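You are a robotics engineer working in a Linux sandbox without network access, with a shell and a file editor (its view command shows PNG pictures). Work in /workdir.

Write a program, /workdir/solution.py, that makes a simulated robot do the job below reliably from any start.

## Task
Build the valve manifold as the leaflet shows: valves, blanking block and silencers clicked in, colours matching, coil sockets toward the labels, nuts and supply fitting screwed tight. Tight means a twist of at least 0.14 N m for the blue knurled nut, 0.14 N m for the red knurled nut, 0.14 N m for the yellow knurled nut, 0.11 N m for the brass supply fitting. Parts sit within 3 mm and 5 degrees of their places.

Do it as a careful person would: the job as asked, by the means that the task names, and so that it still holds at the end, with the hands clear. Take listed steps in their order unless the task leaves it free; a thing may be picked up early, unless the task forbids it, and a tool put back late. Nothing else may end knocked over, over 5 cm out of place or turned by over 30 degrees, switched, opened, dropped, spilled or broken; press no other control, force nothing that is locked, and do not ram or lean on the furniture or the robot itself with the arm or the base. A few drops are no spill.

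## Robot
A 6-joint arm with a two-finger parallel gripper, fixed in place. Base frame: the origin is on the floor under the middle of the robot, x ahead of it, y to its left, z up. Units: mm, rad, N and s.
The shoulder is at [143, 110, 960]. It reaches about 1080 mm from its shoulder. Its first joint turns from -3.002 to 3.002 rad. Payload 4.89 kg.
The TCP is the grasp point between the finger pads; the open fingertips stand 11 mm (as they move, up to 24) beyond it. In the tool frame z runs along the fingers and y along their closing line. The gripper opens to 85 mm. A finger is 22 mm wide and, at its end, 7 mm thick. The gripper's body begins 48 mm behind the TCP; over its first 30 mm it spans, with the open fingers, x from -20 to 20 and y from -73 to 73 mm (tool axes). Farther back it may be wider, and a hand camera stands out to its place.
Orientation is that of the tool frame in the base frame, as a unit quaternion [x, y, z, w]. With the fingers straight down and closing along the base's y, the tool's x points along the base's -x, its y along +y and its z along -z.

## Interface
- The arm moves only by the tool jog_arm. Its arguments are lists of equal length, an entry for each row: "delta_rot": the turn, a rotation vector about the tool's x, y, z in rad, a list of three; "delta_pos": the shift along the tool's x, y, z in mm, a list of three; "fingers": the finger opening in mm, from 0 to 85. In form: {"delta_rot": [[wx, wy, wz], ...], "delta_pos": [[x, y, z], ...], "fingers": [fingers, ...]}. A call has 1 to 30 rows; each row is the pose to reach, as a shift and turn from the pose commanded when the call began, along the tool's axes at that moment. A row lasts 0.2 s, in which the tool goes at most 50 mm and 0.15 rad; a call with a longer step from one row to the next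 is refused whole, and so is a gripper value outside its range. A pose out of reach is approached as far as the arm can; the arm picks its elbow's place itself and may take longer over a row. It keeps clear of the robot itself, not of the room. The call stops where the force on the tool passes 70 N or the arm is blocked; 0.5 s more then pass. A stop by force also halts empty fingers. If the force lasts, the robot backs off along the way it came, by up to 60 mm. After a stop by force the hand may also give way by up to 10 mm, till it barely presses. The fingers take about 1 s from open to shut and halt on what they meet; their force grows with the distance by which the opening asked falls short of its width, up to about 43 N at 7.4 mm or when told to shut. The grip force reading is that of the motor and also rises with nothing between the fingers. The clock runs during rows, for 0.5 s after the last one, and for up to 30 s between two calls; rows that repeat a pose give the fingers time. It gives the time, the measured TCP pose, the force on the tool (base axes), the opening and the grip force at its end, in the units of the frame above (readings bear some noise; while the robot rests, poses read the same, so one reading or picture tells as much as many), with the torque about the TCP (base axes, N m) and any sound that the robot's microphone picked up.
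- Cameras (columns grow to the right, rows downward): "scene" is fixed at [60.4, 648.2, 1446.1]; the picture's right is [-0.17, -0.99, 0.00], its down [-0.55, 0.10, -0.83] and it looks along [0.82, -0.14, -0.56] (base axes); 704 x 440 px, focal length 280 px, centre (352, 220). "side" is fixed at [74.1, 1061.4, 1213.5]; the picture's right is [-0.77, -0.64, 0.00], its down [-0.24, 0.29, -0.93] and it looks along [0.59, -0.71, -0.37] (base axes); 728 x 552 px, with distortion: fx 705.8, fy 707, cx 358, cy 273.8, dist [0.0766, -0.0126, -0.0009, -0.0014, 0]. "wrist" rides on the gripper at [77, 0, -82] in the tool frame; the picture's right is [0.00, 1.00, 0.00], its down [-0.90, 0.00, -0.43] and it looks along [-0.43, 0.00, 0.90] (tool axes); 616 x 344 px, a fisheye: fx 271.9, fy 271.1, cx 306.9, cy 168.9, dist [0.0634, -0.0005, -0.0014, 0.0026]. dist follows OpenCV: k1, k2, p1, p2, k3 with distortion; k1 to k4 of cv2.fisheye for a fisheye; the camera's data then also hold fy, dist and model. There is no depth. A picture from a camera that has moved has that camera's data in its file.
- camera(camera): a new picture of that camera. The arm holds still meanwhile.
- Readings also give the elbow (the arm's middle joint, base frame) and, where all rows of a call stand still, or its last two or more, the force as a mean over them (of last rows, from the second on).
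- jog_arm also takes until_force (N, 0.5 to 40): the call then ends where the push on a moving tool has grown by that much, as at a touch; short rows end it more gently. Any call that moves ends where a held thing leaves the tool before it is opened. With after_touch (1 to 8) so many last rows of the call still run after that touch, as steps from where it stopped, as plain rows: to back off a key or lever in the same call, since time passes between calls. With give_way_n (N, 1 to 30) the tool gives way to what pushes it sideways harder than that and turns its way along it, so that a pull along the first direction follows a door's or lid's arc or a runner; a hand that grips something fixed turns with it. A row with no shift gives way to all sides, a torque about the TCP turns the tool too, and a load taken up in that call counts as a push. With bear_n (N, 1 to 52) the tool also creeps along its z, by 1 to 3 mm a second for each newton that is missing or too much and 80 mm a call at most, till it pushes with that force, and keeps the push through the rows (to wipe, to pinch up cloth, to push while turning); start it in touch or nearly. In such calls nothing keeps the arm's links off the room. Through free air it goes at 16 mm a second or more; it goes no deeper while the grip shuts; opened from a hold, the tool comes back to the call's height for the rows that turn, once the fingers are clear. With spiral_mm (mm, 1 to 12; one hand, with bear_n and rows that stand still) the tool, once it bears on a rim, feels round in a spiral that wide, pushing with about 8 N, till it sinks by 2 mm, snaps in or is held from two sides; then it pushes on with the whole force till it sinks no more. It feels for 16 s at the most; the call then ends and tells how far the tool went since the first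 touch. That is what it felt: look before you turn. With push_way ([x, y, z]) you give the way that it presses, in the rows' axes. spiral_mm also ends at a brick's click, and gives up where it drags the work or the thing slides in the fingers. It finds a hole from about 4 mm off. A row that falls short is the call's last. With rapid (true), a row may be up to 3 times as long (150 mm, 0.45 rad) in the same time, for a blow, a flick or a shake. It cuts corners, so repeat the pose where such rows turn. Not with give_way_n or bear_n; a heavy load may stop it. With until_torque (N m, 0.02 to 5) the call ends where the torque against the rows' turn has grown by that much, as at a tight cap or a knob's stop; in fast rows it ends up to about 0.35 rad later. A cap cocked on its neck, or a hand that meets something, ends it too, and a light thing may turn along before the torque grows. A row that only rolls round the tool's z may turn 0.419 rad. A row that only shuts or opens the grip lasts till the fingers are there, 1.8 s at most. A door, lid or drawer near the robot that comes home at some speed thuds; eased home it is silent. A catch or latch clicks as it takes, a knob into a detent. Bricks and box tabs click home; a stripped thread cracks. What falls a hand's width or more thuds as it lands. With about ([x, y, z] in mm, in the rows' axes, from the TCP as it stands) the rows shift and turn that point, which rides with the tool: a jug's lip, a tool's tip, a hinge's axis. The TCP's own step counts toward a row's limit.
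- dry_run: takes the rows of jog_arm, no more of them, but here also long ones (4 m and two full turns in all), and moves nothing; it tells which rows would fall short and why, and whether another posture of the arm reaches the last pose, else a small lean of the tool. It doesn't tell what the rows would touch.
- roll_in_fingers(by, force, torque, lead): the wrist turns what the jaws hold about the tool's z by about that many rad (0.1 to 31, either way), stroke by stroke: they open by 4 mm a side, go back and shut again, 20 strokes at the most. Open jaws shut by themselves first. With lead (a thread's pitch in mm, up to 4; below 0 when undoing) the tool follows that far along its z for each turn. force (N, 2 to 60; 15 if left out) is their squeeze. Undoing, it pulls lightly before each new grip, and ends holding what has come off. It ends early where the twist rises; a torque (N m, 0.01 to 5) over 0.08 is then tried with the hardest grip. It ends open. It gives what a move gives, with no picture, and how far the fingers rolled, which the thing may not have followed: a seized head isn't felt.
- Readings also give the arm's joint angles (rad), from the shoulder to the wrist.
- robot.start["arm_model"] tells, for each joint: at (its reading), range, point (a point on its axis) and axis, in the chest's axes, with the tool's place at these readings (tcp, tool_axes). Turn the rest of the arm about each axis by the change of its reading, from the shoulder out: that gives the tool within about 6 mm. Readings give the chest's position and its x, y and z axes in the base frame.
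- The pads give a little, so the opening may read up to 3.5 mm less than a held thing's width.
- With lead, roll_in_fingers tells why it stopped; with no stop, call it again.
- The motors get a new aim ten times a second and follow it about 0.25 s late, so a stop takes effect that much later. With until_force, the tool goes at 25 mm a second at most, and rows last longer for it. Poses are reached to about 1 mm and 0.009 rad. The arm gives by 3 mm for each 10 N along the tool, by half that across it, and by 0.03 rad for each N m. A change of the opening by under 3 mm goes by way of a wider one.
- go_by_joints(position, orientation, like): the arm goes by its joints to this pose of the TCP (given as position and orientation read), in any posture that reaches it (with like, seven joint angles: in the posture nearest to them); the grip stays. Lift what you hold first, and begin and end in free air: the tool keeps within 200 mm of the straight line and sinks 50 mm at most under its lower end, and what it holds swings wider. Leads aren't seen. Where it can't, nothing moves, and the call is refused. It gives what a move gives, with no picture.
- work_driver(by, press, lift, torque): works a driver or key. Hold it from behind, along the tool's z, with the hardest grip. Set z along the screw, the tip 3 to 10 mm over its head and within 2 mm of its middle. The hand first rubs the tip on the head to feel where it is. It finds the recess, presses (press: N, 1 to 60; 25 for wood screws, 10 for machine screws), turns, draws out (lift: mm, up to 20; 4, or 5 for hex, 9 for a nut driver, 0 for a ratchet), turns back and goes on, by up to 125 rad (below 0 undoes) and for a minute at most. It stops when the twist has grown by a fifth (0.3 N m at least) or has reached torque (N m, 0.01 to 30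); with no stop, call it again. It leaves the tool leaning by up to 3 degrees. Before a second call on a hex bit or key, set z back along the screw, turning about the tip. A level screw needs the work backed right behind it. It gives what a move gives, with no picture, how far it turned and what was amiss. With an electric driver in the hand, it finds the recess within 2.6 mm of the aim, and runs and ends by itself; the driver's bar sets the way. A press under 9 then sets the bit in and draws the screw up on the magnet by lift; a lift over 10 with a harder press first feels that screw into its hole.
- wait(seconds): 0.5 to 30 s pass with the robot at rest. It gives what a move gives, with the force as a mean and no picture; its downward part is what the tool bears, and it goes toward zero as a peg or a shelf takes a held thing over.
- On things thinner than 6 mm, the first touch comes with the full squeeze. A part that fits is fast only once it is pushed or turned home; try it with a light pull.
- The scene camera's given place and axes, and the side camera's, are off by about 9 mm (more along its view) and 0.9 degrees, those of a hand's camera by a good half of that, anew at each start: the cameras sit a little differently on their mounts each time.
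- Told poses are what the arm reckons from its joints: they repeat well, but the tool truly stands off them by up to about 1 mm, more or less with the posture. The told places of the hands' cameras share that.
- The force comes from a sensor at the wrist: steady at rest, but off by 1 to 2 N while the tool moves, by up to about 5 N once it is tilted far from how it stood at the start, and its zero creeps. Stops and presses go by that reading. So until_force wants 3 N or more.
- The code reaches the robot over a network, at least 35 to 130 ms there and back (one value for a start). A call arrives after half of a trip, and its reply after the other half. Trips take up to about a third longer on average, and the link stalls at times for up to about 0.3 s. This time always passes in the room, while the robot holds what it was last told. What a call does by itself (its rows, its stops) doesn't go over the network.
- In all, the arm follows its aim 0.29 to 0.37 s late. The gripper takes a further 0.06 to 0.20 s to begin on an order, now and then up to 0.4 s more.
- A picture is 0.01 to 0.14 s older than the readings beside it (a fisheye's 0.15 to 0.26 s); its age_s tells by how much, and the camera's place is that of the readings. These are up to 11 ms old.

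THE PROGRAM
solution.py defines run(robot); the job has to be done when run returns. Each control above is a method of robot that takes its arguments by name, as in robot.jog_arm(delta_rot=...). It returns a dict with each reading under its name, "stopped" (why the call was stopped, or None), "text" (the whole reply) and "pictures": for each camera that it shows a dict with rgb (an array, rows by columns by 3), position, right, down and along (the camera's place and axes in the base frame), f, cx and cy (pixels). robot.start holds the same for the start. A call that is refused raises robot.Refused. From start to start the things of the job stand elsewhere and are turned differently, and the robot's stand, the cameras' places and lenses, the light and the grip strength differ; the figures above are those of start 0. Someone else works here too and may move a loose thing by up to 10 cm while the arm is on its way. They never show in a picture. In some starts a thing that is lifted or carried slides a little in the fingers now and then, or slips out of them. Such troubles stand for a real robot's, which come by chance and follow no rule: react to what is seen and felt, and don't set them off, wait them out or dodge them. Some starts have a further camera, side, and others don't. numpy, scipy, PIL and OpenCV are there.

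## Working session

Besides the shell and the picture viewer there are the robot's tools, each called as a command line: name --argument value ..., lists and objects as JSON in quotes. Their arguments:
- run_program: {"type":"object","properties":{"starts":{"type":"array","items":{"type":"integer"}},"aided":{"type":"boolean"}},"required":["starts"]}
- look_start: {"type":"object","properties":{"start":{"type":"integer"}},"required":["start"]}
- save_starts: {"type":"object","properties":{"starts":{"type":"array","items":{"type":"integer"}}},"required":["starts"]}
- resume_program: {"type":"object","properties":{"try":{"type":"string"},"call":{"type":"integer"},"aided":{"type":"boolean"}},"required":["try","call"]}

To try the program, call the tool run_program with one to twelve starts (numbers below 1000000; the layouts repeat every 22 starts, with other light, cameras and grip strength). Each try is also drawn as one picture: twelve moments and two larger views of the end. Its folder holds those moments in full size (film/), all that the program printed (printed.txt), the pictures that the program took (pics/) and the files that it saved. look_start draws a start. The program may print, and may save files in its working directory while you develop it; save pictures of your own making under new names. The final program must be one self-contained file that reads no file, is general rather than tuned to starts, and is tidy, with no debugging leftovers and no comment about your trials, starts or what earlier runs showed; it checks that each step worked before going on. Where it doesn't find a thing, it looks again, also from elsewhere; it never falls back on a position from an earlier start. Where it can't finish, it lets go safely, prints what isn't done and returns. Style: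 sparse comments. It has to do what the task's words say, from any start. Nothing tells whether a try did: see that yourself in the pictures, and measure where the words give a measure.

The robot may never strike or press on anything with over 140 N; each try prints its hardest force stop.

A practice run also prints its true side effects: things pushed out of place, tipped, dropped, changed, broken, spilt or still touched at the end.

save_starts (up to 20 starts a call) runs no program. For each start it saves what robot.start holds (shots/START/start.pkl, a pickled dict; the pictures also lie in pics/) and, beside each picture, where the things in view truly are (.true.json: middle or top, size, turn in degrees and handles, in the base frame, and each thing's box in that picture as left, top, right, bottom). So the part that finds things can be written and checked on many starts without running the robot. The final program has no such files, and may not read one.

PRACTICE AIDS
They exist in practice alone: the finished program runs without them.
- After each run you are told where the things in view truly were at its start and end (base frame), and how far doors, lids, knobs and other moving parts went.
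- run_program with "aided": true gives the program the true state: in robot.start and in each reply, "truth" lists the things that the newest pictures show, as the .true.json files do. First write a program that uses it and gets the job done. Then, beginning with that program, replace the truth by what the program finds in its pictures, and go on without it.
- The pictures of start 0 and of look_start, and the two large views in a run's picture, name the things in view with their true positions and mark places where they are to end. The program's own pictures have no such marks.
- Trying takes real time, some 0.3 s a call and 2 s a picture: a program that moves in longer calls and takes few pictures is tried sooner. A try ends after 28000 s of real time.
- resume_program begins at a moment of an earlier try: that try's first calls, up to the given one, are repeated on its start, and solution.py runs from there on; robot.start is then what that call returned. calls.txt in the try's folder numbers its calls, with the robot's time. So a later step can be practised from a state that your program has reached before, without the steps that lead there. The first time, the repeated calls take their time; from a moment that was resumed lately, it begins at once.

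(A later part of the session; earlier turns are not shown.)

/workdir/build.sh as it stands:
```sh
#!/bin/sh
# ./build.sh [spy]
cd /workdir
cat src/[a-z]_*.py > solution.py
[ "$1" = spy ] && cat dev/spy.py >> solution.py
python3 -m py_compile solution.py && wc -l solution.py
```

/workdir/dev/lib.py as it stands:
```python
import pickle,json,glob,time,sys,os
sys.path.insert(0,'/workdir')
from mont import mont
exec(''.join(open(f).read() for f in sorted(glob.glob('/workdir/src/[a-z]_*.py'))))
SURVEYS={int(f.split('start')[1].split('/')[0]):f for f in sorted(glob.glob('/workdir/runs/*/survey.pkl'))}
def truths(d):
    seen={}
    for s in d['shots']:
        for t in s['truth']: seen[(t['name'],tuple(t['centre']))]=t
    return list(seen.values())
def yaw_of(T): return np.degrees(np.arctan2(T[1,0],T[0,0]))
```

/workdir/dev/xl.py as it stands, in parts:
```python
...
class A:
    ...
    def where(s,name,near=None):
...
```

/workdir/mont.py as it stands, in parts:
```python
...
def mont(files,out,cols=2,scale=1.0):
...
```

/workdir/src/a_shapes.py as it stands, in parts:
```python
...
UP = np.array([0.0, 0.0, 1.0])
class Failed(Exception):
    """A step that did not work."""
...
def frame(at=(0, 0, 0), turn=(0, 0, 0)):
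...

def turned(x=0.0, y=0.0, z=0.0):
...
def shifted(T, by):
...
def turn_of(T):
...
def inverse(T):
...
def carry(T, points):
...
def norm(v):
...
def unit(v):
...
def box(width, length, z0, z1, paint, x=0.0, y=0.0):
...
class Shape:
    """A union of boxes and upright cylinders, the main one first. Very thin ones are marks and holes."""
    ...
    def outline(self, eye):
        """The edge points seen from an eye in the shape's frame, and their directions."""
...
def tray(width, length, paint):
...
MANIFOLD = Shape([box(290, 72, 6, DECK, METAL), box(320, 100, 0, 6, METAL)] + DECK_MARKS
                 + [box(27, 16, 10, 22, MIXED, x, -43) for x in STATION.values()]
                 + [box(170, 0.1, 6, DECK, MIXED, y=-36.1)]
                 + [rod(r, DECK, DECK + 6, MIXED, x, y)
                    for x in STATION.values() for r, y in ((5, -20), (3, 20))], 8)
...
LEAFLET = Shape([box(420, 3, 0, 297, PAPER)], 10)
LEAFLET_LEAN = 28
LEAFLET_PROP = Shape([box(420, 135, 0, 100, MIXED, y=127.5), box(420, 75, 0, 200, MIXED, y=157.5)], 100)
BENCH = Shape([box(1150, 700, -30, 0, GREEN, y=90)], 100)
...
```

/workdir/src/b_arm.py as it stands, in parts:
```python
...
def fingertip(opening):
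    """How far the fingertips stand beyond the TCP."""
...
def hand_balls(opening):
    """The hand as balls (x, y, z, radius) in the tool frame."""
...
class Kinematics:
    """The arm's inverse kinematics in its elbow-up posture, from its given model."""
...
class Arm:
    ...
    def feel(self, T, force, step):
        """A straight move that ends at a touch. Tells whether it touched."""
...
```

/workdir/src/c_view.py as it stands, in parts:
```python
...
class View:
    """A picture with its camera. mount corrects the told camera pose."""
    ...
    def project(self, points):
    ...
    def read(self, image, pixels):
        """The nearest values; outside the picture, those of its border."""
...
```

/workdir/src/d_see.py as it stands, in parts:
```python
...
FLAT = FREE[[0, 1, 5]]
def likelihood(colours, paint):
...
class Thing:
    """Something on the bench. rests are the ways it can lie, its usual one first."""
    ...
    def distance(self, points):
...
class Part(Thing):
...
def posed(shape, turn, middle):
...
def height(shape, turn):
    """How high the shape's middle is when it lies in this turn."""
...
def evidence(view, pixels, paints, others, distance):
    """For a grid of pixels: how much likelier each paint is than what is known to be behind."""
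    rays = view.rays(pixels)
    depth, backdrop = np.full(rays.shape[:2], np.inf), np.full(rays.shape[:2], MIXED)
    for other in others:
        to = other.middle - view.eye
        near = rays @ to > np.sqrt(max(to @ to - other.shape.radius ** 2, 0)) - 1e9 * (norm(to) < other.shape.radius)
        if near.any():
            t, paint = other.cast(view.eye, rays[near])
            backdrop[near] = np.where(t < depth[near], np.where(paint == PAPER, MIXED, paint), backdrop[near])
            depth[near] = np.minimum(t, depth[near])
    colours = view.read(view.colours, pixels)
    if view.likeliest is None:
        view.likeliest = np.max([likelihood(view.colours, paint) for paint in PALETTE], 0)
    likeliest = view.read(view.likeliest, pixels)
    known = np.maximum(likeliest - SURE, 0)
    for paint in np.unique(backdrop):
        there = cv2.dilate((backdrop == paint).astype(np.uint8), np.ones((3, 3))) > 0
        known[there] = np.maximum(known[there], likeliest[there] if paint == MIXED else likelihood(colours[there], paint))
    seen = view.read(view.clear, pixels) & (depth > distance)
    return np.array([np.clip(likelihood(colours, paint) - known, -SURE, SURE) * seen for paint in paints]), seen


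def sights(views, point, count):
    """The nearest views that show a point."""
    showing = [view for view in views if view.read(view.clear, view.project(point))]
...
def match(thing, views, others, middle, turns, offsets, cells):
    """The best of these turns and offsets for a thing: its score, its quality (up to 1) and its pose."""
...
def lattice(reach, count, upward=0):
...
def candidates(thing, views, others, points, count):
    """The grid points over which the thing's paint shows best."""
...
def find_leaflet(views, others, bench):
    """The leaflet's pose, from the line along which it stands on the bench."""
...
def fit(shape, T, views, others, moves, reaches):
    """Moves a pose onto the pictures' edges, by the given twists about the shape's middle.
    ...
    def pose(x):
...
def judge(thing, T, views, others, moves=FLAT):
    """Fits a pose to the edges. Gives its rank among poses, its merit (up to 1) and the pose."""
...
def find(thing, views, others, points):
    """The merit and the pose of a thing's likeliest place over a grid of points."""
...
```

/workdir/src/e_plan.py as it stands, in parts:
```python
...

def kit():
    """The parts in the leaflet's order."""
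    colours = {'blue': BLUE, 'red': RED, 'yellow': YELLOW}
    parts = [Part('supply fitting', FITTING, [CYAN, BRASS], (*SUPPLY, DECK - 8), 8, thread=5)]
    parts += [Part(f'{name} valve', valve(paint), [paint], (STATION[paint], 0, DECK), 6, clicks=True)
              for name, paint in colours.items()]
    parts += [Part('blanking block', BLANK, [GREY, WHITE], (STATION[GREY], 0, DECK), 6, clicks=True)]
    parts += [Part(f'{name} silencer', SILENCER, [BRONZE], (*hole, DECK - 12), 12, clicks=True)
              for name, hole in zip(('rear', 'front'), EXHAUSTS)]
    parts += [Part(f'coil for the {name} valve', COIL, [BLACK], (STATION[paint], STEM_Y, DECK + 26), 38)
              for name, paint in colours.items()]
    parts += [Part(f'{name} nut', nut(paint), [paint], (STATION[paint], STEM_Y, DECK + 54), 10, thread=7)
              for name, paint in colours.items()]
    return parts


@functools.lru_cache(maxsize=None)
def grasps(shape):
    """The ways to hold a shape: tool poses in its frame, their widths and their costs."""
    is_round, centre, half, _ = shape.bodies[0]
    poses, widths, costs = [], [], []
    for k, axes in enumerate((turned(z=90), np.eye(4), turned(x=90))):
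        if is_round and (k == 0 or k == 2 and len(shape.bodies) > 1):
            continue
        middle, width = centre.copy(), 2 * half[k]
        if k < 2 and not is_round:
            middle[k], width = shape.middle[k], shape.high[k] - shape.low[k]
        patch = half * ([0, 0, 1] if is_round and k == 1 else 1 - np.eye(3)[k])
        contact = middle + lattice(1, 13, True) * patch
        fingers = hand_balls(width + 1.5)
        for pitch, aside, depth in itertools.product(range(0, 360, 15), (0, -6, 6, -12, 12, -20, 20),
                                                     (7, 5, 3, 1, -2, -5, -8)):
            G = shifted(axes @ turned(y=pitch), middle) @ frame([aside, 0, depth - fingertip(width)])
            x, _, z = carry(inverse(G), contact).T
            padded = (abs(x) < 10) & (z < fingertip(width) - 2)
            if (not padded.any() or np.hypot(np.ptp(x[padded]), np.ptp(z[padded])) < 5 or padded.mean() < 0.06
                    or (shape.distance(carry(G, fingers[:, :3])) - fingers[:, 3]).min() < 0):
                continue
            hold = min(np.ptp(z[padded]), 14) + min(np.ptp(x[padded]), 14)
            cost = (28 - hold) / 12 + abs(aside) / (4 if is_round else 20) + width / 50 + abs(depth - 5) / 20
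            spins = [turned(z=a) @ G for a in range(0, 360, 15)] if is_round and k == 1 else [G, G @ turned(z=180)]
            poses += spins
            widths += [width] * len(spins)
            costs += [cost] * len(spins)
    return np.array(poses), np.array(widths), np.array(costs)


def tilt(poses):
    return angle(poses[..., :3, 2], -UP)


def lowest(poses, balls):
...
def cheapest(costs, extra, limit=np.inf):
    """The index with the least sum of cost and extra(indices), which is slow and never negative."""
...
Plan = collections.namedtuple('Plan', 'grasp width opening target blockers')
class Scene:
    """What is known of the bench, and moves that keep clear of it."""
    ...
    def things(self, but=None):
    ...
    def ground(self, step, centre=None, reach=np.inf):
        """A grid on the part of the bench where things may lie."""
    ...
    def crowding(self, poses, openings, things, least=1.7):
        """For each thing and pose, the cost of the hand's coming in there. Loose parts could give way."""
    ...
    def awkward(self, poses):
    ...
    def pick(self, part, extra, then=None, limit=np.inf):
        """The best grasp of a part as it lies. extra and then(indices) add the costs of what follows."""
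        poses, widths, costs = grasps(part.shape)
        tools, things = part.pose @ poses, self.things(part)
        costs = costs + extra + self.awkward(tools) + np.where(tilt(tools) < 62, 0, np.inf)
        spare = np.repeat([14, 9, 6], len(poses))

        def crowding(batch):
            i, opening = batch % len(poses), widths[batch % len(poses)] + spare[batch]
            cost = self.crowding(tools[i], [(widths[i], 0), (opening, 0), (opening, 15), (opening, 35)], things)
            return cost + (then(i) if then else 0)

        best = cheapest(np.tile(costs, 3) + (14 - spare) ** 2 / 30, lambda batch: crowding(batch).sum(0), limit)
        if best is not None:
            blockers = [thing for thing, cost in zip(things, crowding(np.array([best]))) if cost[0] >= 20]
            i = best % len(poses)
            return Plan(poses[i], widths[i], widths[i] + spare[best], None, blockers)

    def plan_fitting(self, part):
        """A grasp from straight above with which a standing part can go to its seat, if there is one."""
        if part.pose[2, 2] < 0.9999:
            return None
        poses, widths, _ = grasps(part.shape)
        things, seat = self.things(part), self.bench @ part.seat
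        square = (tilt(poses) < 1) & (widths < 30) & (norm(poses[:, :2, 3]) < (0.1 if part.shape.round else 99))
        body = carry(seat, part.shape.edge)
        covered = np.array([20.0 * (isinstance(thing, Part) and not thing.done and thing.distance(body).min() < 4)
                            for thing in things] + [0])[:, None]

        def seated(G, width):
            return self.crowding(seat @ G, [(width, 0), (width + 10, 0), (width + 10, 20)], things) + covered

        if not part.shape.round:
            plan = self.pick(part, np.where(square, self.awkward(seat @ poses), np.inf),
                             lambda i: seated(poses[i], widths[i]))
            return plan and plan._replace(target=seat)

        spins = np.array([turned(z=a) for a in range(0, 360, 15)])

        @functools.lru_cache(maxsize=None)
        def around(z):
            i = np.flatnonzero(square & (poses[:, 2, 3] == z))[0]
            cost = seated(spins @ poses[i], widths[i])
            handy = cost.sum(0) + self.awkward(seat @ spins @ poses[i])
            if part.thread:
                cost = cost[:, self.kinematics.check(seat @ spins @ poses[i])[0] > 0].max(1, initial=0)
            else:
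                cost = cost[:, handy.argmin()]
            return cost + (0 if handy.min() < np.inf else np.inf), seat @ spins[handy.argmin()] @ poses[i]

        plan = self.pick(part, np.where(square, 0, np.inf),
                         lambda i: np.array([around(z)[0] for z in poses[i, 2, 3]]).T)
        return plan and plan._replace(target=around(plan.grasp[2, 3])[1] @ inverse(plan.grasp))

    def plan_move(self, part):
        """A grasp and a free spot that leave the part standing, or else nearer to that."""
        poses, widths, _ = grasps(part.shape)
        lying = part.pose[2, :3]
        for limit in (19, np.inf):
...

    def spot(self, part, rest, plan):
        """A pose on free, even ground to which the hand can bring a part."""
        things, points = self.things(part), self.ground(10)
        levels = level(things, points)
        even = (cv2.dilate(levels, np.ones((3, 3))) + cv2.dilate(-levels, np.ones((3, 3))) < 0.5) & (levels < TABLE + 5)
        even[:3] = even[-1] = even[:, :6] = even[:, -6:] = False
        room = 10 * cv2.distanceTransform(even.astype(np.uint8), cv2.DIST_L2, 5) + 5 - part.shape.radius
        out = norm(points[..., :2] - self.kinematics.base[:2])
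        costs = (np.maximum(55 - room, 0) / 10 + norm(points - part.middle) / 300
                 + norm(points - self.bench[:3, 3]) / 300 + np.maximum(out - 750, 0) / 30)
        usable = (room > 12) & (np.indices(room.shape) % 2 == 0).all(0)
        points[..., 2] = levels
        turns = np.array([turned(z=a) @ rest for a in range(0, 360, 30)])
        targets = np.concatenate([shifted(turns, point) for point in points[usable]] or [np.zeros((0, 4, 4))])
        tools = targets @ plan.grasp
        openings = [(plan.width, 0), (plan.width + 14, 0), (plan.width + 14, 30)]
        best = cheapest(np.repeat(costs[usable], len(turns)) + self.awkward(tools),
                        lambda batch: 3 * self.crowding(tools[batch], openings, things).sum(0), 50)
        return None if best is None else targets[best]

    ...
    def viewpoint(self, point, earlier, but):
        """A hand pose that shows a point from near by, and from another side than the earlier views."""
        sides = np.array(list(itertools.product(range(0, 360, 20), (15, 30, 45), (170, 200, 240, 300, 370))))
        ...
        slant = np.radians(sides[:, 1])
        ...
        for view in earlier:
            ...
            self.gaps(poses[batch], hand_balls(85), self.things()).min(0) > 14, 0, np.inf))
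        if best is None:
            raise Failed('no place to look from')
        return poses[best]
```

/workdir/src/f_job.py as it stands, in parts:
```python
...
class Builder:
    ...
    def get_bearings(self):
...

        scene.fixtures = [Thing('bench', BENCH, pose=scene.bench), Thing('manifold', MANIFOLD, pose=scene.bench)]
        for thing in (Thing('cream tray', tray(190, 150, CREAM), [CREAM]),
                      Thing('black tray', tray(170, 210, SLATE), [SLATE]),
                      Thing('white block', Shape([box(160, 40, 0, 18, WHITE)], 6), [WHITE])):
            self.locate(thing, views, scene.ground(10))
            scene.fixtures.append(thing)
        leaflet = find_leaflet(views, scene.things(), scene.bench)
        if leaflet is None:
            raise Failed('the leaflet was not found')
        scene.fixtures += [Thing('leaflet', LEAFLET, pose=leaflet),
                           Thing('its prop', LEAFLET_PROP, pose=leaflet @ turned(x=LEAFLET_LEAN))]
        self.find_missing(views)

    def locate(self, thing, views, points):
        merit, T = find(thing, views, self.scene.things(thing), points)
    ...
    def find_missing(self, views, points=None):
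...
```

```bash
cd /workdir && python3 - <<'EOF'
import re
p='src/f_job.py'; s=open(p).read()
old=s[s.index("        for thing in (Thing('cream tray'"):s.index("        self.find_missing(views)\n\n    def locate")]
new='''        for thing in (Thing('cream tray', tray(190, 150, CREAM), [CREAM]),
                      Thing('black tray', tray(170, 210, SLATE), [SLATE])):
            self.locate(thing, views, scene.ground(10))
            scene.fixtures.append(thing)
        leaflet = find_leaflet(views, scene.things(), scene.bench)
        if leaflet is None:
            raise Failed('the leaflet was not found')
        scene.fixtures += [Thing('leaflet', LEAFLET, pose=leaflet),
                           Thing('its prop', LEAFLET_PROP, pose=leaflet @ turned(x=LEAFLET_LEAN)),
                           Thing('white block', Shape([box(160, 40, 0, 18, WHITE)], 6), [WHITE])]
        self.locate(scene.fixtures[-1], views, scene.ground(10))
'''
s=s.replace(old,new); open(p,'w').write(s)
EOF
./build.sh spy
```

```text
1527 solution.py
```

run_program --starts '[17]' --aided true

```text
start 17: the program ran to its end; ended at 1612 s after 788 calls; force stops 0; side effects: none; picture: runs/015_start17/film.png
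truly, at the start (base frame, mm): black solenoid coil middle [620.0, -211.0, 754.0], turned -86.0 degrees; black solenoid coil middle [444.0, 164.0, 754.0], turned 79.0 degrees; black solenoid coil middle [650.0, 1.0, 758.0], turned 35.0 degrees; blue air valve middle [511.0, 329.0, 772.0], turned -76.0 degrees; blue knurled nut middle [482.0, 246.0, 746.0], turned 86.0 degrees; red air valve middle [451.0, 494.0, 772.0], turned -75.0 degrees; red knurled nut middle [433.0, -2.0, 746.0], turned -84.0 degrees; yellow air valve middle [442.0, 393.0, 772.0], turned -102.0 degrees; yellow knurled nut middle [447.0, -95.0, 746.0], turned 70.0 degrees; grey blanking block middle [610.0, 549.0, 753.0], turned 111.0 degrees; bronze silencer middle [848.0, -181.0, 761.0], turned -85.0 degrees; bronze silencer middle [451.0, 84.0, 761.0], turned -154.0 degrees; brass supply fitting middle [771.0, 50.0, 754.0], turned -134.0 degrees; white fitting block middle [505.0, -5.0, 749.0], turned -90.0 degrees; leaflet middle [840.0, 350.0, 873.0], turned -86.0 degrees; cream coil tray middle [640.0, -55.0, 745.0], turned -90.0 degrees
truly, at the end (base frame, mm): black solenoid coil middle [620.0, -211.0, 754.0], turned -86.0 degrees; black solenoid coil middle [444.0, 164.0, 754.0], turned 79.0 degrees; black solenoid coil middle [650.0, 1.0, 758.0], turned 35.0 degrees; blue air valve middle [645.0, 307.0, 808.0], turned -90.0 degrees; blue knurled nut middle [482.0, 246.0, 746.0], turned 86.0 degrees; red air valve middle [645.0, 259.0, 808.0], turned -90.0 degrees; red knurled nut middle [433.0, -2.0, 746.0], turned -84.0 degrees; yellow air valve middle [645.0, 211.0, 808.0], turned -90.0 degrees; yellow knurled nut middle [447.0, -95.0, 746.0], turned 70.0 degrees; grey blanking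 block middle [610.0, 549.0, 753.0], turned 111.0 degrees; bronze silencer middle [848.0, -181.0, 761.0], turned -85.0 degrees; bronze silencer middle [451.0, 84.0, 761.0], turned -154.0 degrees; brass supply fitting middle [645.0, 359.0, 783.0], turned -116.0 degrees; black valve tray middle [603.0, 516.0, 745.0], turned -90.0 degrees; leaflet middle [840.0, 350.0, 873.0], turned -86.0 degrees; flat screwdriver middle [771.0, 927.0, 975.0], turned -176.0 degrees
33, 0.6079321429803924, 0.5725941170540806)
   deck [ 0.05 -0.2   0.  ] 0.75
   first touch [0.14 0.1  0.5 ]  snap [-1.2, -0.8, -1.5]
   sits red valve 0.13 [0.  0.  1.2]
red valve fitted
[v29 t299] yellow valve: [441.9 393.9 772. ] yaw -102.5 tilt 0.0 TRUE-est [ 0.1 -0.9  0. ] yaw -102.0 tilt 0 cpu 0.6
   fit ('tilt 0', array([ -0., -12.,  32.]), 24.0, 38.0, array([644., 212., 776.]), 'tilt 0', []) cpu 0.6
   took [442.3 394.1 772. ] yaw -102.5 tilt 0.0 TRUE-est [-0.3 -1.1  0. ] yaw -102.0 tilt 0 23.9
   held TRUE-est [ 0.4 -0.6  0.2] yaw -90.0 tilt 0
   slide (0.0775174957607715, 1.0256117131995552, 0.5728388145284428)
   deck [-0.38  0.27  0.  ] 0.71
   first touch [ 0.53 -0.03  1.05]   [-0.3, 0.2, 0.7]
   press [ 0.53 -0.13  0.15]   snap
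the yellow valve did not click in
   held TRUE-est [-0.3 -0.6 -0.1] yaw -90.0 tilt 0
   slide (0.39167952444219006, 1.6056361980938783, 0.5551157756743162)
[v34 t351] yellow valve: [823.8  21.  772. ] yaw -89.9 tilt 0.0 TRUE-est [ 0.2 -1.   0. ] yaw -90.0 tilt 0 cpu 0.5
   fit ('tilt 0', array([ -0., -12.,  32.]), 24.0, 38.0, array([644., 212., 776.]), 'tilt 0', []) cpu 0.1
   took [824.4  20.8 772. ] yaw -90.1 tilt 0.0 TRUE-est [-0.4 -0.8  0. ] yaw -90.0 tilt 0 23.9
   held TRUE-est [-0.4 -0.8  0.2] yaw -90.0 tilt 0
   slide (-0.1904434925382676, 0.7651699441478472, 0.5719315610199928)
   deck [-0.18  0.3   0.  ] 0.7
   first touch [0.48 0.01 1.05]   [-1.1, 0.0, 1.1]
   press [0.58 0.01 0.25]   snap
the yellow valve did not click in
   held TRUE-est [-0.1 -1.1  0.1] yaw -90.0 tilt 0
   slide (-0.26630486990875146, 1.013901292566611, 0.5638619689624698)
[v39 t402] yellow valve: [823.9  20.3 772. ] yaw -89.9 tilt 0.0 TRUE-est [ 0.1 -0.3  0. ] yaw -90.0 tilt 0 cpu 0.5
   fit ('tilt 0', array([ -0., -12.,  32.]), 24.0, 38.0, array([644., 212., 776.]), 'tilt 0', []) cpu 0.1
   took [824.6  20.4 772. ] yaw -90.0 tilt 0.0 TRUE-est [-0.6 -0.4  0. ] yaw -90.0 tilt 0 23.9
   held TRUE-est [-0.2 -0.9  0.3] yaw -90.0 tilt 1
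   slide (0.12223017065077288, 0.7294295880555659, 0.5914987041850669)
   deck [-0.26  0.27  0.  ] 0.69
   first touch [ 0.94 -0.18 -0.09]  snap [1.6, 0.9, -2.2]
   sits yellow valve 0.1 [0.  0.  1.2]
yellow valve fitted
the blanking block was not found
the blanking block was not found
the blanking block was not found
the blanking block was not found
the blanking block was not found
the blanking block was not found
the blanking block was not found
the blanking block was not found
gave up on the blanking block
```

```bash
cd /workdir && sed 's/array//g' runs/015_start17/printed.txt | head -32 | cut -c1-170; ls -la runs/015_start17 | head -20; grep -n "" runs/015_start17/calls.txt | sed -n '1,3p;95,135p' | cut -c1-140
```

```text
missing [] cpu 18.2
[v14 t70] supply fitting: [770.6  50.2 754.5] yaw 0.0 tilt 0.0 TRUE-est [ 0.4 -0.2 -0.5] yaw -134.0 tilt 0 cpu 0.4
   fit ('tilt 0', ([-0.,  0., 37.]), 22.0, 36.0, ([644., 360., 768.]), 'tilt 0', []) cpu 0.5
   took [769.9  50.6 754.5] yaw 0.0 tilt 0.0 TRUE-est [ 1.1 -0.6 -0.5] yaw -134.0 tilt 0 21.3
   held TRUE-est [ 0.8 -1.   0.1] yaw -119.0 tilt 1
   slide (0.15814226421711416, 0.40200435391078704, 0.5129900505009959)
   deck [-0.06  0.2   0.  ] 0.88
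   first touch [-0.32 -0.05  0.54]   [-0.5, 0.2, 0.1]
   roll 18.326 None [644.3 359.8 808. ]
   roll 25.203 the twist at the wrist rose to the torque asked for [644.4 360.  807.6]
   sits supply fitting 0.34 [ 0.   0.  -0.4]
supply fitting fitted
[v19 t216] blue valve: [510.3 329.5 772. ] yaw -75.7 tilt 0.0 TRUE-est [ 0.7 -0.5  0. ] yaw -76.0 tilt 0 cpu 0.7
   fit ('tilt 0', ([-0., -0., 32.]), 24.0, 38.0, ([644., 308., 776.]), 'tilt 0', []) cpu 0.7
   took [510.8 329.6 772. ] yaw -75.5 tilt 0.0 TRUE-est [ 0.2 -0.6  0. ] yaw -76.0 tilt 0 23.9
   held TRUE-est [-0.2 -1.1  0.1] yaw -90.0 tilt 1
   slide (0.06532239527082934, 0.8949141451828115, 0.512010683951437)
   deck [0.03 0.02 0.  ] 0.78
   first touch [0.46 0.31 0.16]  snap [0.3, 1.9, -1.5]
   sits blue valve 0.15 [0.  0.  0.9]
blue valve fitted
[v24 t257] red valve: [450.4 494.4 772. ] yaw -74.9 tilt 0.0 TRUE-est [ 0.6 -0.4  0. ] yaw -75.0 tilt 0 cpu 0.6
   fit ('tilt 0', ([ -0., -12.,  32.]), 24.0, 38.0, ([644., 260., 776.]), 'tilt 0', []) cpu 0.6
   took [450.4 494.3 772. ] yaw -75.0 tilt 0.0 TRUE-est [ 0.6 -0.3  0. ] yaw -75.0 tilt 0 23.9
   held TRUE-est [-0.1 -0.6  0.5] yaw -90.0 tilt 0
   slide (0.45204052057735333, 0.6079321429803924, 0.5725941170540806)
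   deck [ 0.05 -0.2   0.  ] 0.75
   first touch [0.14 0.1  0.5 ]  snap [-1.2, -0.8, -1.5]
   sits red valve 0.13 [0.  0.  1.2]
red valve fitted
[v29 t299] yellow valve: [441.9 393.9 772. ] yaw -102.5 tilt 0.0 TRUE-est [ 0.1 -0.9  0. ] yaw -102.0 tilt 0 cpu 0.6
   fit ('tilt 0', ([ -0., -12.,  32.]), 24.0, 38.0, ([644., 212., 776.]), 'tilt 0', []) cpu 0.6
total 235944
drwxr-xr-x  4 agent agent      4096 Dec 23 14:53 .
drwxr-xr-x 27 agent agent      4096 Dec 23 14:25 ..
-rw-r--r--  1 agent agent     15586 Jan  1  1970 calls.txt
drwxr-xr-x  2 agent agent      4096 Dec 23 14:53 film
-rw-r--r--  1 agent agent   1282301 Jan  1  1970 film.png
drwxr-xr-x  2 agent agent     36864 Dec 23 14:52 pics
-rw-r--r--  1 agent agent      4201 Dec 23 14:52 printed.txt
-rw-r--r--  1 agent agent     72850 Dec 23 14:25 solution.py
-rw-r--r--  1 agent agent 240167841 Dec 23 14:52 views.pkl
1:1 4.6 s jog_arm
2:2 4.7 s camera
3:3 7.9 s jog_arm
95:95 321.8 s jog_arm
96:96 324.6 s jog_arm
97:97 326.9 s jog_arm
98:98 328.9 s jog_arm
99:99 333.8 s jog_arm
100:100 333.9 s camera
101:101 335.6 s jog_arm
102:102 338.3 s jog_arm
103:103 340.9 s jog_arm
104:104 343.3 s jog_arm
105:105 345.7 s jog_arm
106:106 345.9 s camera
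107:107 350.7 s jog_arm
108:108 350.9 s camera
109:109 356.1 s jog_arm
110:110 356.3 s camera
111:111 357.8 s jog_arm
112:112 359.1 s jog_arm
113:113 360.6 s jog_arm
114:114 364.8 s jog_arm
115:115 367.3 s jog_arm
116:116 372.2 s jog_arm
117:117 372.3 s camera
118:118 373.7 s jog_arm
119:119 376.4 s jog_arm
120:120 378.9 s jog_arm
121:121 380.9 s jog_arm
122:122 385.7 s jog_arm
123:123 385.9 s camera
124:124 387.5 s jog_arm
125:125 390.3 s jog_arm
126:126 392.7 s jog_arm
127:127 395.1 s jog_arm
128:128 397.5 s jog_arm
129:129 397.6 s camera
130:130 402.4 s jog_arm
131:131 402.6 s camera
132:132 407.9 s jog_arm
133:133 408.0 s camera
134:134 409.5 s jog_arm
135:135 410.9 s jog_arm
```

View /workdir/runs/015_start17/film.png

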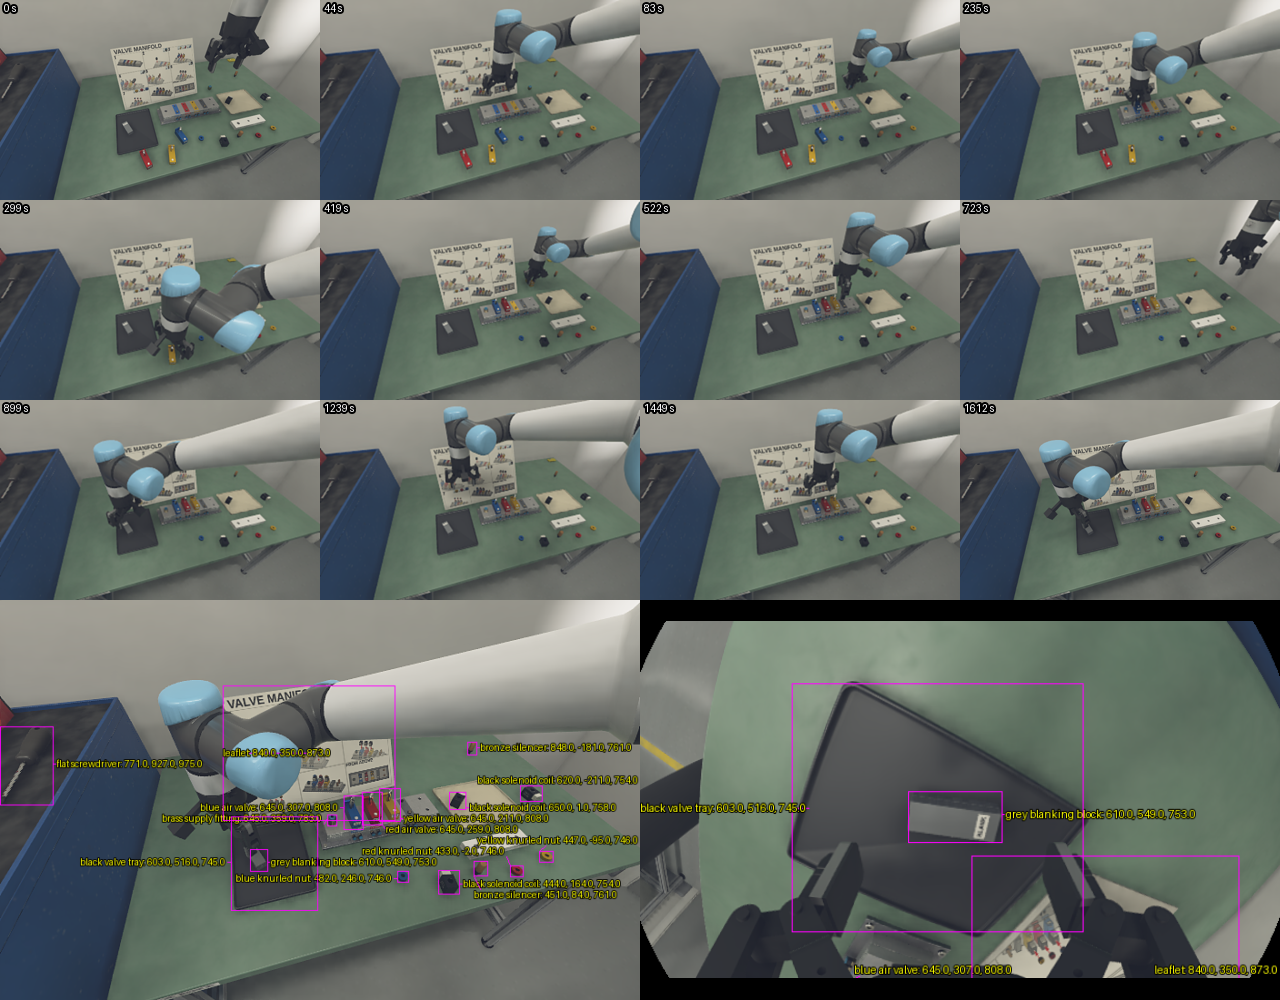

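```bash
cd /workdir
cat > dev/rv.py <<'EOF'
# replay helpers for runs/*/views.pkl
exec(open('/workdir/dev/lib.py').read())
np.set_printoptions(legacy='1.25',suppress=True,precision=2,linewidth=200)
def load(run,lo=0,hi=10**9):
    f=open(glob.glob(f'/workdir/runs/{run}*/views.pkl')[0],'rb'); out=[]
    while len(out)<hi:
        try: r=pickle.load(f)
        except EOFError: break
        out.append(r if len(out)>=lo else None)
    return out
FIX={'bench':BENCH,'manifold':MANIFOLD,'cream tray':tray(190,150,CREAM),'black tray':tray(170,210,SLATE),'white block':Shape([box(160,40,0,18,WHITE)],6),'leaflet':LEAFLET,'its prop':LEAFLET_PROP}
_start=pickle.load(open('/workdir/shots/0/start.pkl','rb'))
def state(r):
    S=Scene(Kinematics(_start)); S.bench=r['bench']; P={p.name:p for p in S.parts}
    for n,T,done in r['things']:
        if n in P: P[n].pose,P[n].done=T,done
        elif n in FIX: S.fixtures.append(Thing(n,FIX[n],pose=T))
    return S,P
def view(r,mount=None): return View(r['pic'],r['mount'] if mount is None else mount,r['hand'],r['w'])
def draw(v,ths,k=2):
    im=cv2.resize(v.rgb[...,::-1],None,fx=k,fy=k,interpolation=cv2.INTER_CUBIC)
    for t in ths:
        if t.pose is None or t.shape in (BENCH,LEAFLET_PROP): continue
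        p=carry(t.pose,t.shape.outline(carry(inverse(t.pose),v.eye))[0])
        for q in v.project(p): cv2.circle(im,tuple(np.clip(np.rint((q+.5)*k-.5),-9,9999).astype(int).tolist()),1 if k>2 else 0,(255,0,255),-1)
    return im
def crop(v,p,r=45,ths=(),size=300,k=4):
    c=v.project(p); R=int(r*272/norm(p-v.eye)); im=cv2.copyMakeBorder(draw(v,ths,k),900,900,900,900,0); c=(c*k+900).astype(int)
    return cv2.resize(im[c[1]-R*k:c[1]+R*k,c[0]-R*k:c[0]+R*k],(size,size))
EOF
cat > dev/t18.py <<'EOF'
exec(open('dev/rv.py').read())
L=load('015',0,60)
print([(i,r['tag']) for i,r in enumerate(L)][36:])
S,P=state(L[42]); p=P['blanking block']; print(p.middle,yaw_of(p.pose))
V=[view(L[i]) for i in (42,43)]
oth=S.things(p)
print('judge',judge(p,p.pose,V,oth)[:2], 'share',fit(p.shape,p.pose,V,oth,FLAT,(4,3,2))[1],'quality',match(p,V,oth,p.middle,[turn_of(p.pose)],np.zeros((1,3)),48)[:2])
print(candidates(p,V,oth,S.ground(4,p.middle,150),4))
print(find(p,V,oth,S.ground(4,p.middle,150))[0])
for v in V:
    for q in ([0,10,18],[0,-20,18],[12,0,9],[-12,0,9],[40,0,0]):
        c=v.read(v.colours,v.project(carry(p.pose,np.array(q,float)))); print(q,c,[round(float(likelihood(c,k)),1) for k in (GREY,WHITE,SLATE,METAL)])
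out=[crop(v,p.middle,70,[p]) for v in V]
for i in (16,21,26,41):
    S,P=state(L[i]); out.append(crop(view(L[i]),carry(S.bench,np.array([-40,0,40.])),110,S.things()))
mont(out,'v/a.png',3,1.3)
EOF
python3 dev/t18.py
```

```text
[(36, 'put_down'), (37, 'inspect'), (38, 'inspect'), (39, 'take'), (40, 'insert'), (41, ''), (42, 'inspect'), (43, 'inspect'), (44, 'inspect'), (45, 'survey'), (46, 'survey'), (47, 'survey'), (48, 'survey'), (49, 'survey'), (50, 'survey'), (51, 'survey'), (52, 'survey'), (53, 'survey'), (54, 'survey'), (55, 'inspect'), (56, 'inspect'), (57, 'inspect'), (58, 'survey'), (59, 'survey')]
[609.53 550.27 753.  ] 111.0812804504763
judge (0.0, 0.0) share 0.649582437646537 quality (-0.045765916801063344, -0.14076313527155354)
[[628.32 556.82 740.  ]
 [592.32 544.81 740.  ]
 [756.33 516.86 740.  ]
 [520.36 400.79 740.  ]]
0
[0, 10, 18] [ 0.13  0.12 -0.04] [6.7, 4.7, 6.9, 5.8]
[0, -20, 18] [0.15 0.07 0.08] [4.7, 5.9, 3.2, 5.3]
[12, 0, 9] [ 0.14  0.13 -0.08] [6.0, 3.8, 7.4, 5.6]
[-12, 0, 9] [ 0.14  0.18 -0.5 ] [4.1, 0.0, 5.6, 4.6]
[40, 0, 0] [ 0.14  0.2  -0.52] [3.3, 0.0, 5.0, 3.8]
[0, 10, 18] [ 0.13  0.12 -0.02] [6.5, 4.6, 6.6, 5.8]
[0, -20, 18] [0.17 0.09 0.16] [4.7, 5.1, 2.2, 5.3]
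[12, 0, 9] [ 0.11  0.21 -0.44] [4.3, 0.0, 6.0, 4.0]
[-12, 0, 9] [ 0.13  0.13 -0.06] [6.5, 4.2, 7.3, 5.7]
[40, 0, 0] [ 0.14  0.19 -0.41] [4.0, 0.0, 5.8, 4.3]
```

View /workdir/v/a.png

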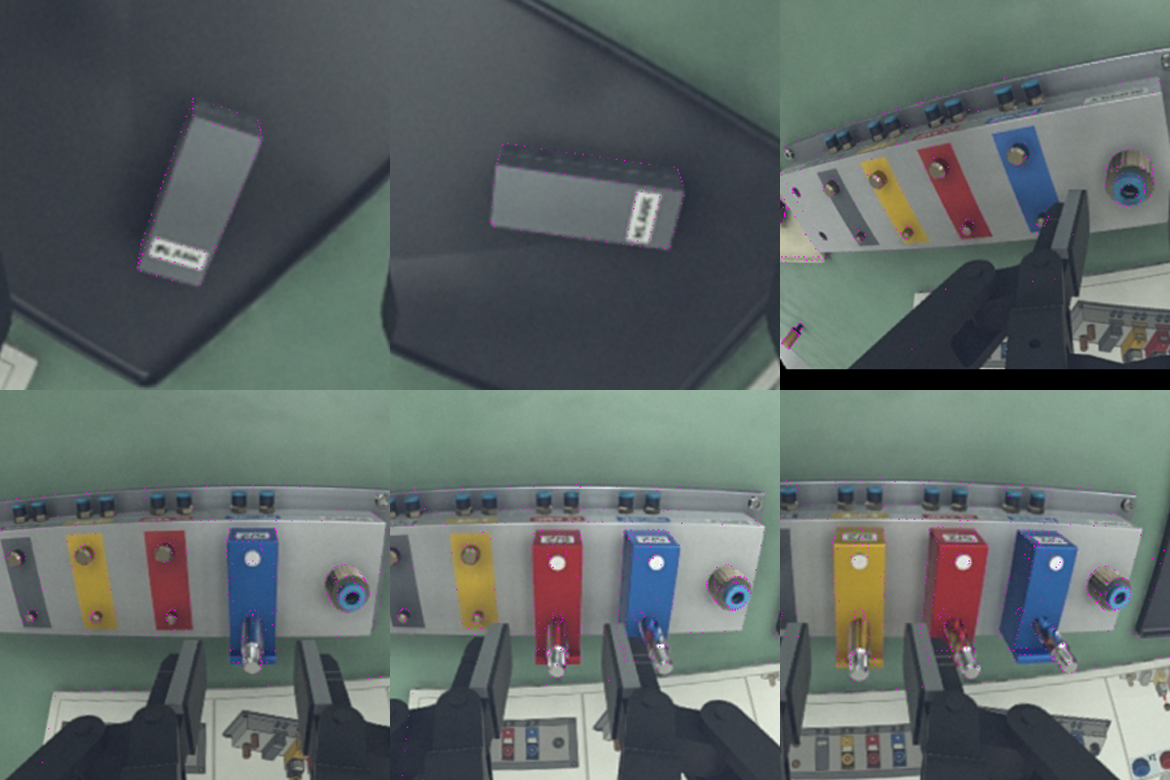

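```bash
cd /workdir && sed -n '84,96p' runs/015_start17/calls.txt; cat > solution.py <<'EOF'
import numpy as np
def show(t,r): print(t,r['time_s'],r['position'],r['ft_force'],r['grip_width'],r['stopped'],r.get('heard'))
def jog(robot,dz,n,**k):
    return robot.jog_arm(delta_rot=[[0,0,0]]*n,delta_pos=[[0,0,dz*(i+1)/n] for i in range(n)],fingers=[0]*n,**k)
def run(robot):
    show('start',robot.start); print(robot.start['text'])
    r=jog(robot,8,8,until_force=18); show('press',r); print(r['text'])
    show('wait',robot.wait(seconds=1))
    r=jog(robot,-4,6,until_force=4); show('pull',r)
    r=jog(robot,-4,6,until_force=4); show('pull',r)
    r=jog(robot,-4,6,until_force=4); show('pull',r)
    for i in range(8):
        r=jog(robot,-1,2); show('up',r)
EOF
```

```text
84 298.7 s jog_arm
85 298.8 s camera
86 303.3 s jog_arm
87 303.5 s camera
88 305.0 s jog_arm
89 309.2 s jog_arm
90 311.8 s jog_arm
91 317.4 s jog_arm
92 317.6 s camera
93 319.0 s jog_arm
94 320.4 s jog_arm
95 321.8 s jog_arm
96 324.6 s jog_arm
```

resume_program --try "015_start17" --call 96

```text
start 17: the program ran to its end; ended at 344 s after 13 calls; force stops 0; side effects: yellow valve is still touched; picture: runs/016_start17/film.png
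truly, at the start (base frame, mm): black solenoid coil middle [620.0, -211.0, 754.0], turned -86.0 degrees; black solenoid coil middle [444.0, 164.0, 754.0], turned 79.0 degrees; black solenoid coil middle [650.0, 1.0, 758.0], turned 35.0 degrees; blue air valve middle [511.0, 329.0, 772.0], turned -76.0 degrees; blue knurled nut middle [482.0, 246.0, 746.0], turned 86.0 degrees; red air valve middle [451.0, 494.0, 772.0], turned -75.0 degrees; red knurled nut middle [433.0, -2.0, 746.0], turned -84.0 degrees; yellow air valve middle [442.0, 393.0, 772.0], turned -102.0 degrees; yellow knurled nut middle [447.0, -95.0, 746.0], turned 70.0 degrees; grey blanking block middle [610.0, 549.0, 753.0], turned 111.0 degrees; bronze silencer middle [848.0, -181.0, 761.0], turned -85.0 degrees; bronze silencer middle [451.0, 84.0, 761.0], turned -154.0 degrees; brass supply fitting middle [771.0, 50.0, 754.0], turned -134.0 degrees; white fitting block middle [505.0, -5.0, 749.0], turned -90.0 degrees; leaflet middle [840.0, 350.0, 873.0], turned -86.0 degrees; cream coil tray middle [640.0, -55.0, 745.0], turned -90.0 degrees
truly, at the end (base frame, mm): black solenoid coil middle [620.0, -211.0, 754.0], turned -86.0 degrees; black solenoid coil middle [444.0, 164.0, 754.0], turned 79.0 degrees; black solenoid coil middle [650.0, 1.0, 758.0], turned 35.0 degrees; blue air valve middle [645.0, 307.0, 808.0], turned -90.0 degrees; blue knurled nut middle [482.0, 246.0, 746.0], turned 86.0 degrees; red air valve middle [645.0, 259.0, 808.0], turned -90.0 degrees; red knurled nut middle [433.0, -2.0, 746.0], turned -84.0 degrees; yellow air valve middle [645.0, 211.0, 816.0], turned -90.0 degrees; yellow knurled nut middle [447.0, -95.0, 746.0], turned 70.0 degrees; grey blanking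 block middle [610.0, 549.0, 753.0], turned 111.0 degrees; bronze silencer middle [848.0, -181.0, 761.0], turned -85.0 degrees; bronze silencer middle [451.0, 84.0, 761.0], turned -154.0 degrees; brass supply fitting middle [645.0, 359.0, 783.0], turned -116.0 degrees; leaflet middle [840.0, 350.0, 873.0], turned -86.0 degrees; white fitting block middle [505.0, -5.0, 749.0], turned -90.0 degrees; cream coil tray middle [640.0, -55.0, 745.0], turned -90.0 degrees
start 324.6 [633.9, 211.0, 809.0] [-0.3, 0.2, 0.7] 23.9 stopped in row 11: the force on the tool changed by as much as was asked; the commanded pose now lies on the row's line, as far along as the tool got None
time_s: 324.6
position: [633.9, 211.0, 809.0]
orientation: [-0.002, 1.0, 0.002, 0.001]
ft_force: [-0.3, 0.2, 0.7]
ft_torque: [-0.05, -0.09, -0.01]
grip_width: 23.9
finger_force: 30.8
joint angles: [0.131, 0.534, 0.0, 1.815, 2.353, 1.567, 0.126]
elbow: [274.0, 35.0, 1326.2]
joints allow a turn about the tool's z of: [2.793, -3.142]
chest position: [0.0, 0.0, 960.0]
chest axes: [[1.0, 0.0, 0.0], [0.0, 1.0, 0.0], [0.0, 0.0, 1.0]]
stopped in row 11: the force on the tool changed by as much as was asked; the commanded pose now lies on the row's line, as far along as the tool got
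press 326.9 [634.0, 211.0, 807.7] [-1.9, -1.1, 15.9] 23.9 None snap
time_s: 326.9
position: [634.0, 211.0, 807.7]
orientation: [-0.002, 1.0, 0.001, 0.003]
ft_force: [-1.9, -1.1, 15.9]
ft_torque: [-0.06, -0.04, 0.0]
grip_width: 23.9
finger_force: 30.3
joint angles: [0.131, 0.538, 0.0, 1.815, 2.358, 1.569, 0.127]
elbow: [275.0, 34.9, 1324.9]
joints allow a turn about the tool's z of: [2.793, -3.142]
chest position: [-0.3, -0.1, 960.0]
chest axes: [[1.0, 0.0, 0.0004], [0.0, 1.0, 0.0001], [-0.0004, -0.0001, 1.0]]
heard: snap
wait 328.6 [634.0, 211.0, 807.7] [-2.4, -0.9, 15.9] 23.9 None None
pull 330.6 [634.0, 211.0, 807.7] [0.6, -0.4, 6.4] 23.9 None None
pull 332.6 [634.0, 211.0, 807.7] [2.9, -0.3, -2.8] 23.9 None None
pull 334.0 [634.0, 211.0, 807.7] [-0.6, 0.0, -2.9] 23.9 stopped in row 4: the force on the tool changed by as much as was asked; the commanded pose now lies on the row's line, as far along as the tool got None
up 335.2 [634.0, 211.0, 807.7] [2.1, -0.7, -3.9] 23.9 None None
up 336.4 [634.0, 211.0, 807.7] [3.1, -0.7, -5.9] 23.9 None None
up 337.6 [634.0, 211.0, 807.7] [3.6, -0.5, -8.5] 23.9 None None
up 338.8 [634.0, 211.0, 807.7] [4.1, -0.5, -10.9] 23.9 None None
up 340.0 [633.7, 211.5, 813.0] [0.0, 0.5, -1.7] 23.9 None pop
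up 341.2 [633.7, 211.5, 813.5] [-0.5, 0.8, -1.6] 23.9 None None
up 342.4 [633.8, 211.2, 814.7] [-0.9, 0.5, -1.8] 23.9 None None
up 343.6 [633.8, 211.4, 815.8] [-1.3, 0.7, -1.3] 23.9 None None
```

```bash
cd /workdir
python3 - <<'EOF'
p='src/d_see.py'; s=open(p).read()
old=s[s.index("    for paint in np.unique(backdrop):"):s.index("    seen = view.read(view.clear, pixels) & (depth > distance)")]
new='''    for paint in np.unique(backdrop):
        there = cv2.dilate((backdrop == paint).astype(np.uint8), np.ones((3, 3))) > 0
        likely = likeliest[there] if paint == MIXED else likelihood(colours[there], paint)
        if paint == SLATE:
            # Grey and black parts differ from this tray by their brightness alone.
            relief = colours[there, 2] - np.median(colours[backdrop == paint, 2])
            likely = likely - (relief / np.where(relief > 0, 0.17, 0.22)) ** 2
        known[there] = np.maximum(known[there], likely)
'''
s=s.replace(old,new); open(p,'w').write(s)

p='src/e_plan.py'; s=open(p).read()
old=s[s.index("@functools.lru_cache(maxsize=None)\ndef grasps"):s.index("def tilt(poses)")]
new='''@functools.lru_cache(maxsize=None)
def grasps(shape):
    """The ways to hold a shape, by its main body or a long stem: tool poses in its frame, widths, costs."""
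    main = shape.bodies[0]
    ways = (1, 2) if main[0] and len(shape.bodies) == 1 else (1,) if main[0] else (0, 1, 2)
    holds = [(main, k, 0) for k in ways] + [(body, 1, 2) for body in shape.bodies[1:] if body[2][2] > 12]
    poses, widths, costs = [], [], []
    for (is_round, centre, half, _), k, penalty in holds:
        axes = (turned(z=90), np.eye(4), turned(x=90))[k]
        middle, width = centre.copy(), 2 * half[k]
        if k < 2 and not is_round:
            middle[k], width = shape.middle[k], shape.high[k] - shape.low[k]
        patch = half * ([0, 0, 1] if is_round and k == 1 else 1 - np.eye(3)[k])
        contact = middle + lattice(1, 13, True) * patch
        fingers, tip = hand_balls(width + 1.5), fingertip(width)
        for pitch, aside, depth in itertools.product(range(0, 360, 15), (0, -6, 6, -12, 12, -20, 20),
                                                     (7, 5, 3, 1, -2, -5, -8)):
            G = axes @ turned(y=pitch) @ frame([aside, 0, depth - tip])
            x, _, z = carry(inverse(G), contact - middle).T
            padded = (abs(x) < 10) & (z < tip - 2)
            if (padded.mean() < 0.06 or np.hypot(np.ptp(x[padded]), np.ptp(z[padded])) < 5
                    or (shape.distance(carry(G, fingers[:, :3]) + middle) - fingers[:, 3]).min() < 0):
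                continue
            hold = min(np.ptp(z[padded]), 14) + min(np.ptp(x[padded]), 14)
            cost = (28 - hold) / 12 + abs(aside) / (4 if is_round else 20) + width / 50 + abs(depth - 5) / 20
            spins = SPINS @ G if is_round and k == 1 else [G, G @ turned(z=180)]
            poses += [shifted(spin, middle) for spin in spins]
            widths += [width] * len(spins)
            costs += [cost + penalty] * len(spins)
    return np.array(poses), np.array(widths), np.array(costs)


'''
s=s.replace(old,new)
s=s.replace('''def kit():''','''SPINS = np.array([turned(z=a) for a in range(0, 360, 15)])


def kit():''')
old=s[s.index("    def plan_fitting(self, part):"):s.index("    def spot(self")]
new='''    def plan_fitting(self, part):
        """A grasp with which a part can go straight to its seat, if there is one."""
        shape, things, seat = part.shape, self.things(part), self.bench @ part.seat
        if part.pose[2, 2] < 0.9999 and not (shape.round and abs(part.pose[2, 2]) < 0.01):
            return None
        poses, widths, _ = grasps(shape)
        square = (tilt(poses) < 1) & (norm(poses[:, :2, 3]) < (0.1 if shape.round else 99))
        slanted = shape.round & (abs(tilt(poses) - 38) < 24)
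        body = carry(seat, shape.edge)
        covered = [20.0 * (isinstance(thing, Part) and not thing.done and thing.distance(body).min() < 4)
                   for thing in things] + [0]
        known = {}

        def seated(i):
            key = widths[i], *inverse(poses[i])[:3, 2 * shape.round:].round(2).ravel()
            if key not in known:
                tools = seat @ (SPINS if shape.round else SPINS[:1]) @ poses[i]
                costs = self.crowding(shifted(tools, UP * part.thread * slanted[i]),
                                      [(widths[i], 0), (widths[i] + 10, 0), (widths[i] + 10, 20)], things)
                costs[-1] += self.awkward(tools)
                best = costs.sum(0).argmin()
                known[key] = costs[:, best] + covered, tools[best]
            return known[key]

        usable = (square | slanted) & (widths > 14) & (widths < 30)
        i, plan = self.pick(part, np.where(usable, 0, np.inf), lambda batch: np.array([seated(i)[0] for i in batch]).T)
        return plan and plan._replace(target=seated(i)[1] @ inverse(plan.grasp))

    def plan_move(self, part):
        """A grasp and a free spot that leave the part standing, or else nearer to that."""
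        poses, widths, _ = grasps(part.shape)
        lying = part.pose[2, :3]
        rests = [rest for rest in part.rests
                 if rest[2, :3] @ lying > 0.7 or rest[2, 2] > max(lying[2], -0.5) + 0.3 and not part.topples]
        rests = rests or part.rests[1:2]
        for limit in (19, np.inf):
            for rest in sorted(rests, key=lambda rest: (-round(rest[2, 2]), -rest[2, :3] @ lying)):
                rest = posed(part.shape, rest, UP * height(part.shape, rest))
                tools = rest @ poses
                room = np.zeros(len(poses))
                for width in np.unique(widths):
                    room[widths == width] = lowest(tools[widths == width], hand_balls(width))
                extra = tilt(tools) / 25 + np.where((room > 1.7) & (tilt(tools) < 58), 0, np.inf)
                _, plan = self.pick(part, extra, limit=limit)
                target = plan and self.spot(part, rest, plan)
                if target is not None:
                    return plan._replace(target=target)
        raise Failed(f'no way to take hold of the {part.name}')

'''
s=s.replace(old,new)
s=s.replace('''        if best is not None:
            blockers = [thing for thing, cost in zip(things, crowding(np.array([best]))) if cost[0] >= 20]
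            i = best % len(poses)
            return Plan(poses[i], widths[i], widths[i] + spare[best], None, blockers)
''','''        if best is None:
            return None, None
        blockers = [thing for thing, cost in zip(things, crowding(np.array([best]))) if cost[0] >= 20]
        i = best % len(poses)
        return i, Plan(poses[i], widths[i], widths[i] + spare[best], None, blockers)
''')
s=s.replace('''        best = cheapest(np.repeat(costs[usable], len(turns)) + self.awkward(tools),
''','''        averted = 2 + 2 * (targets[:, :3, 2] * unit((targets[:, :3, 3] - self.kinematics.base) * [1, 1, 0])).sum(1)
        best = cheapest(np.repeat(costs[usable], len(turns)) + self.awkward(tools) + averted,
''')
open(p,'w').write(s)
EOF
sed -n '/^class Part/,/^def posed/p' src/d_see.py
```

```text
class Part(Thing):
    """A piece of the kit.

    seat is its place in the manifold's frame. It first meets its guide entry mm above that,
    and can be pushed on to thread mm above it. clicks tells whether it snaps in.
    """

    def __init__(self, name, shape, paints, seat, entry, thread=0.0, clicks=False):
        rests = [np.eye(4), turned(x=90)]
        if not shape.round:
            rests += [turned(x=-90), turned(y=90), turned(y=-90)]
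        if len(shape.bodies) > 1 or not shape.round:
            rests.append(turned(x=180))
        super().__init__(name, shape, paints, rests)
        self.seat, self.entry, self.thread, self.clicks = frame(seat), entry, thread, clicks
        self.done = False


def posed(shape, turn, middle):
```

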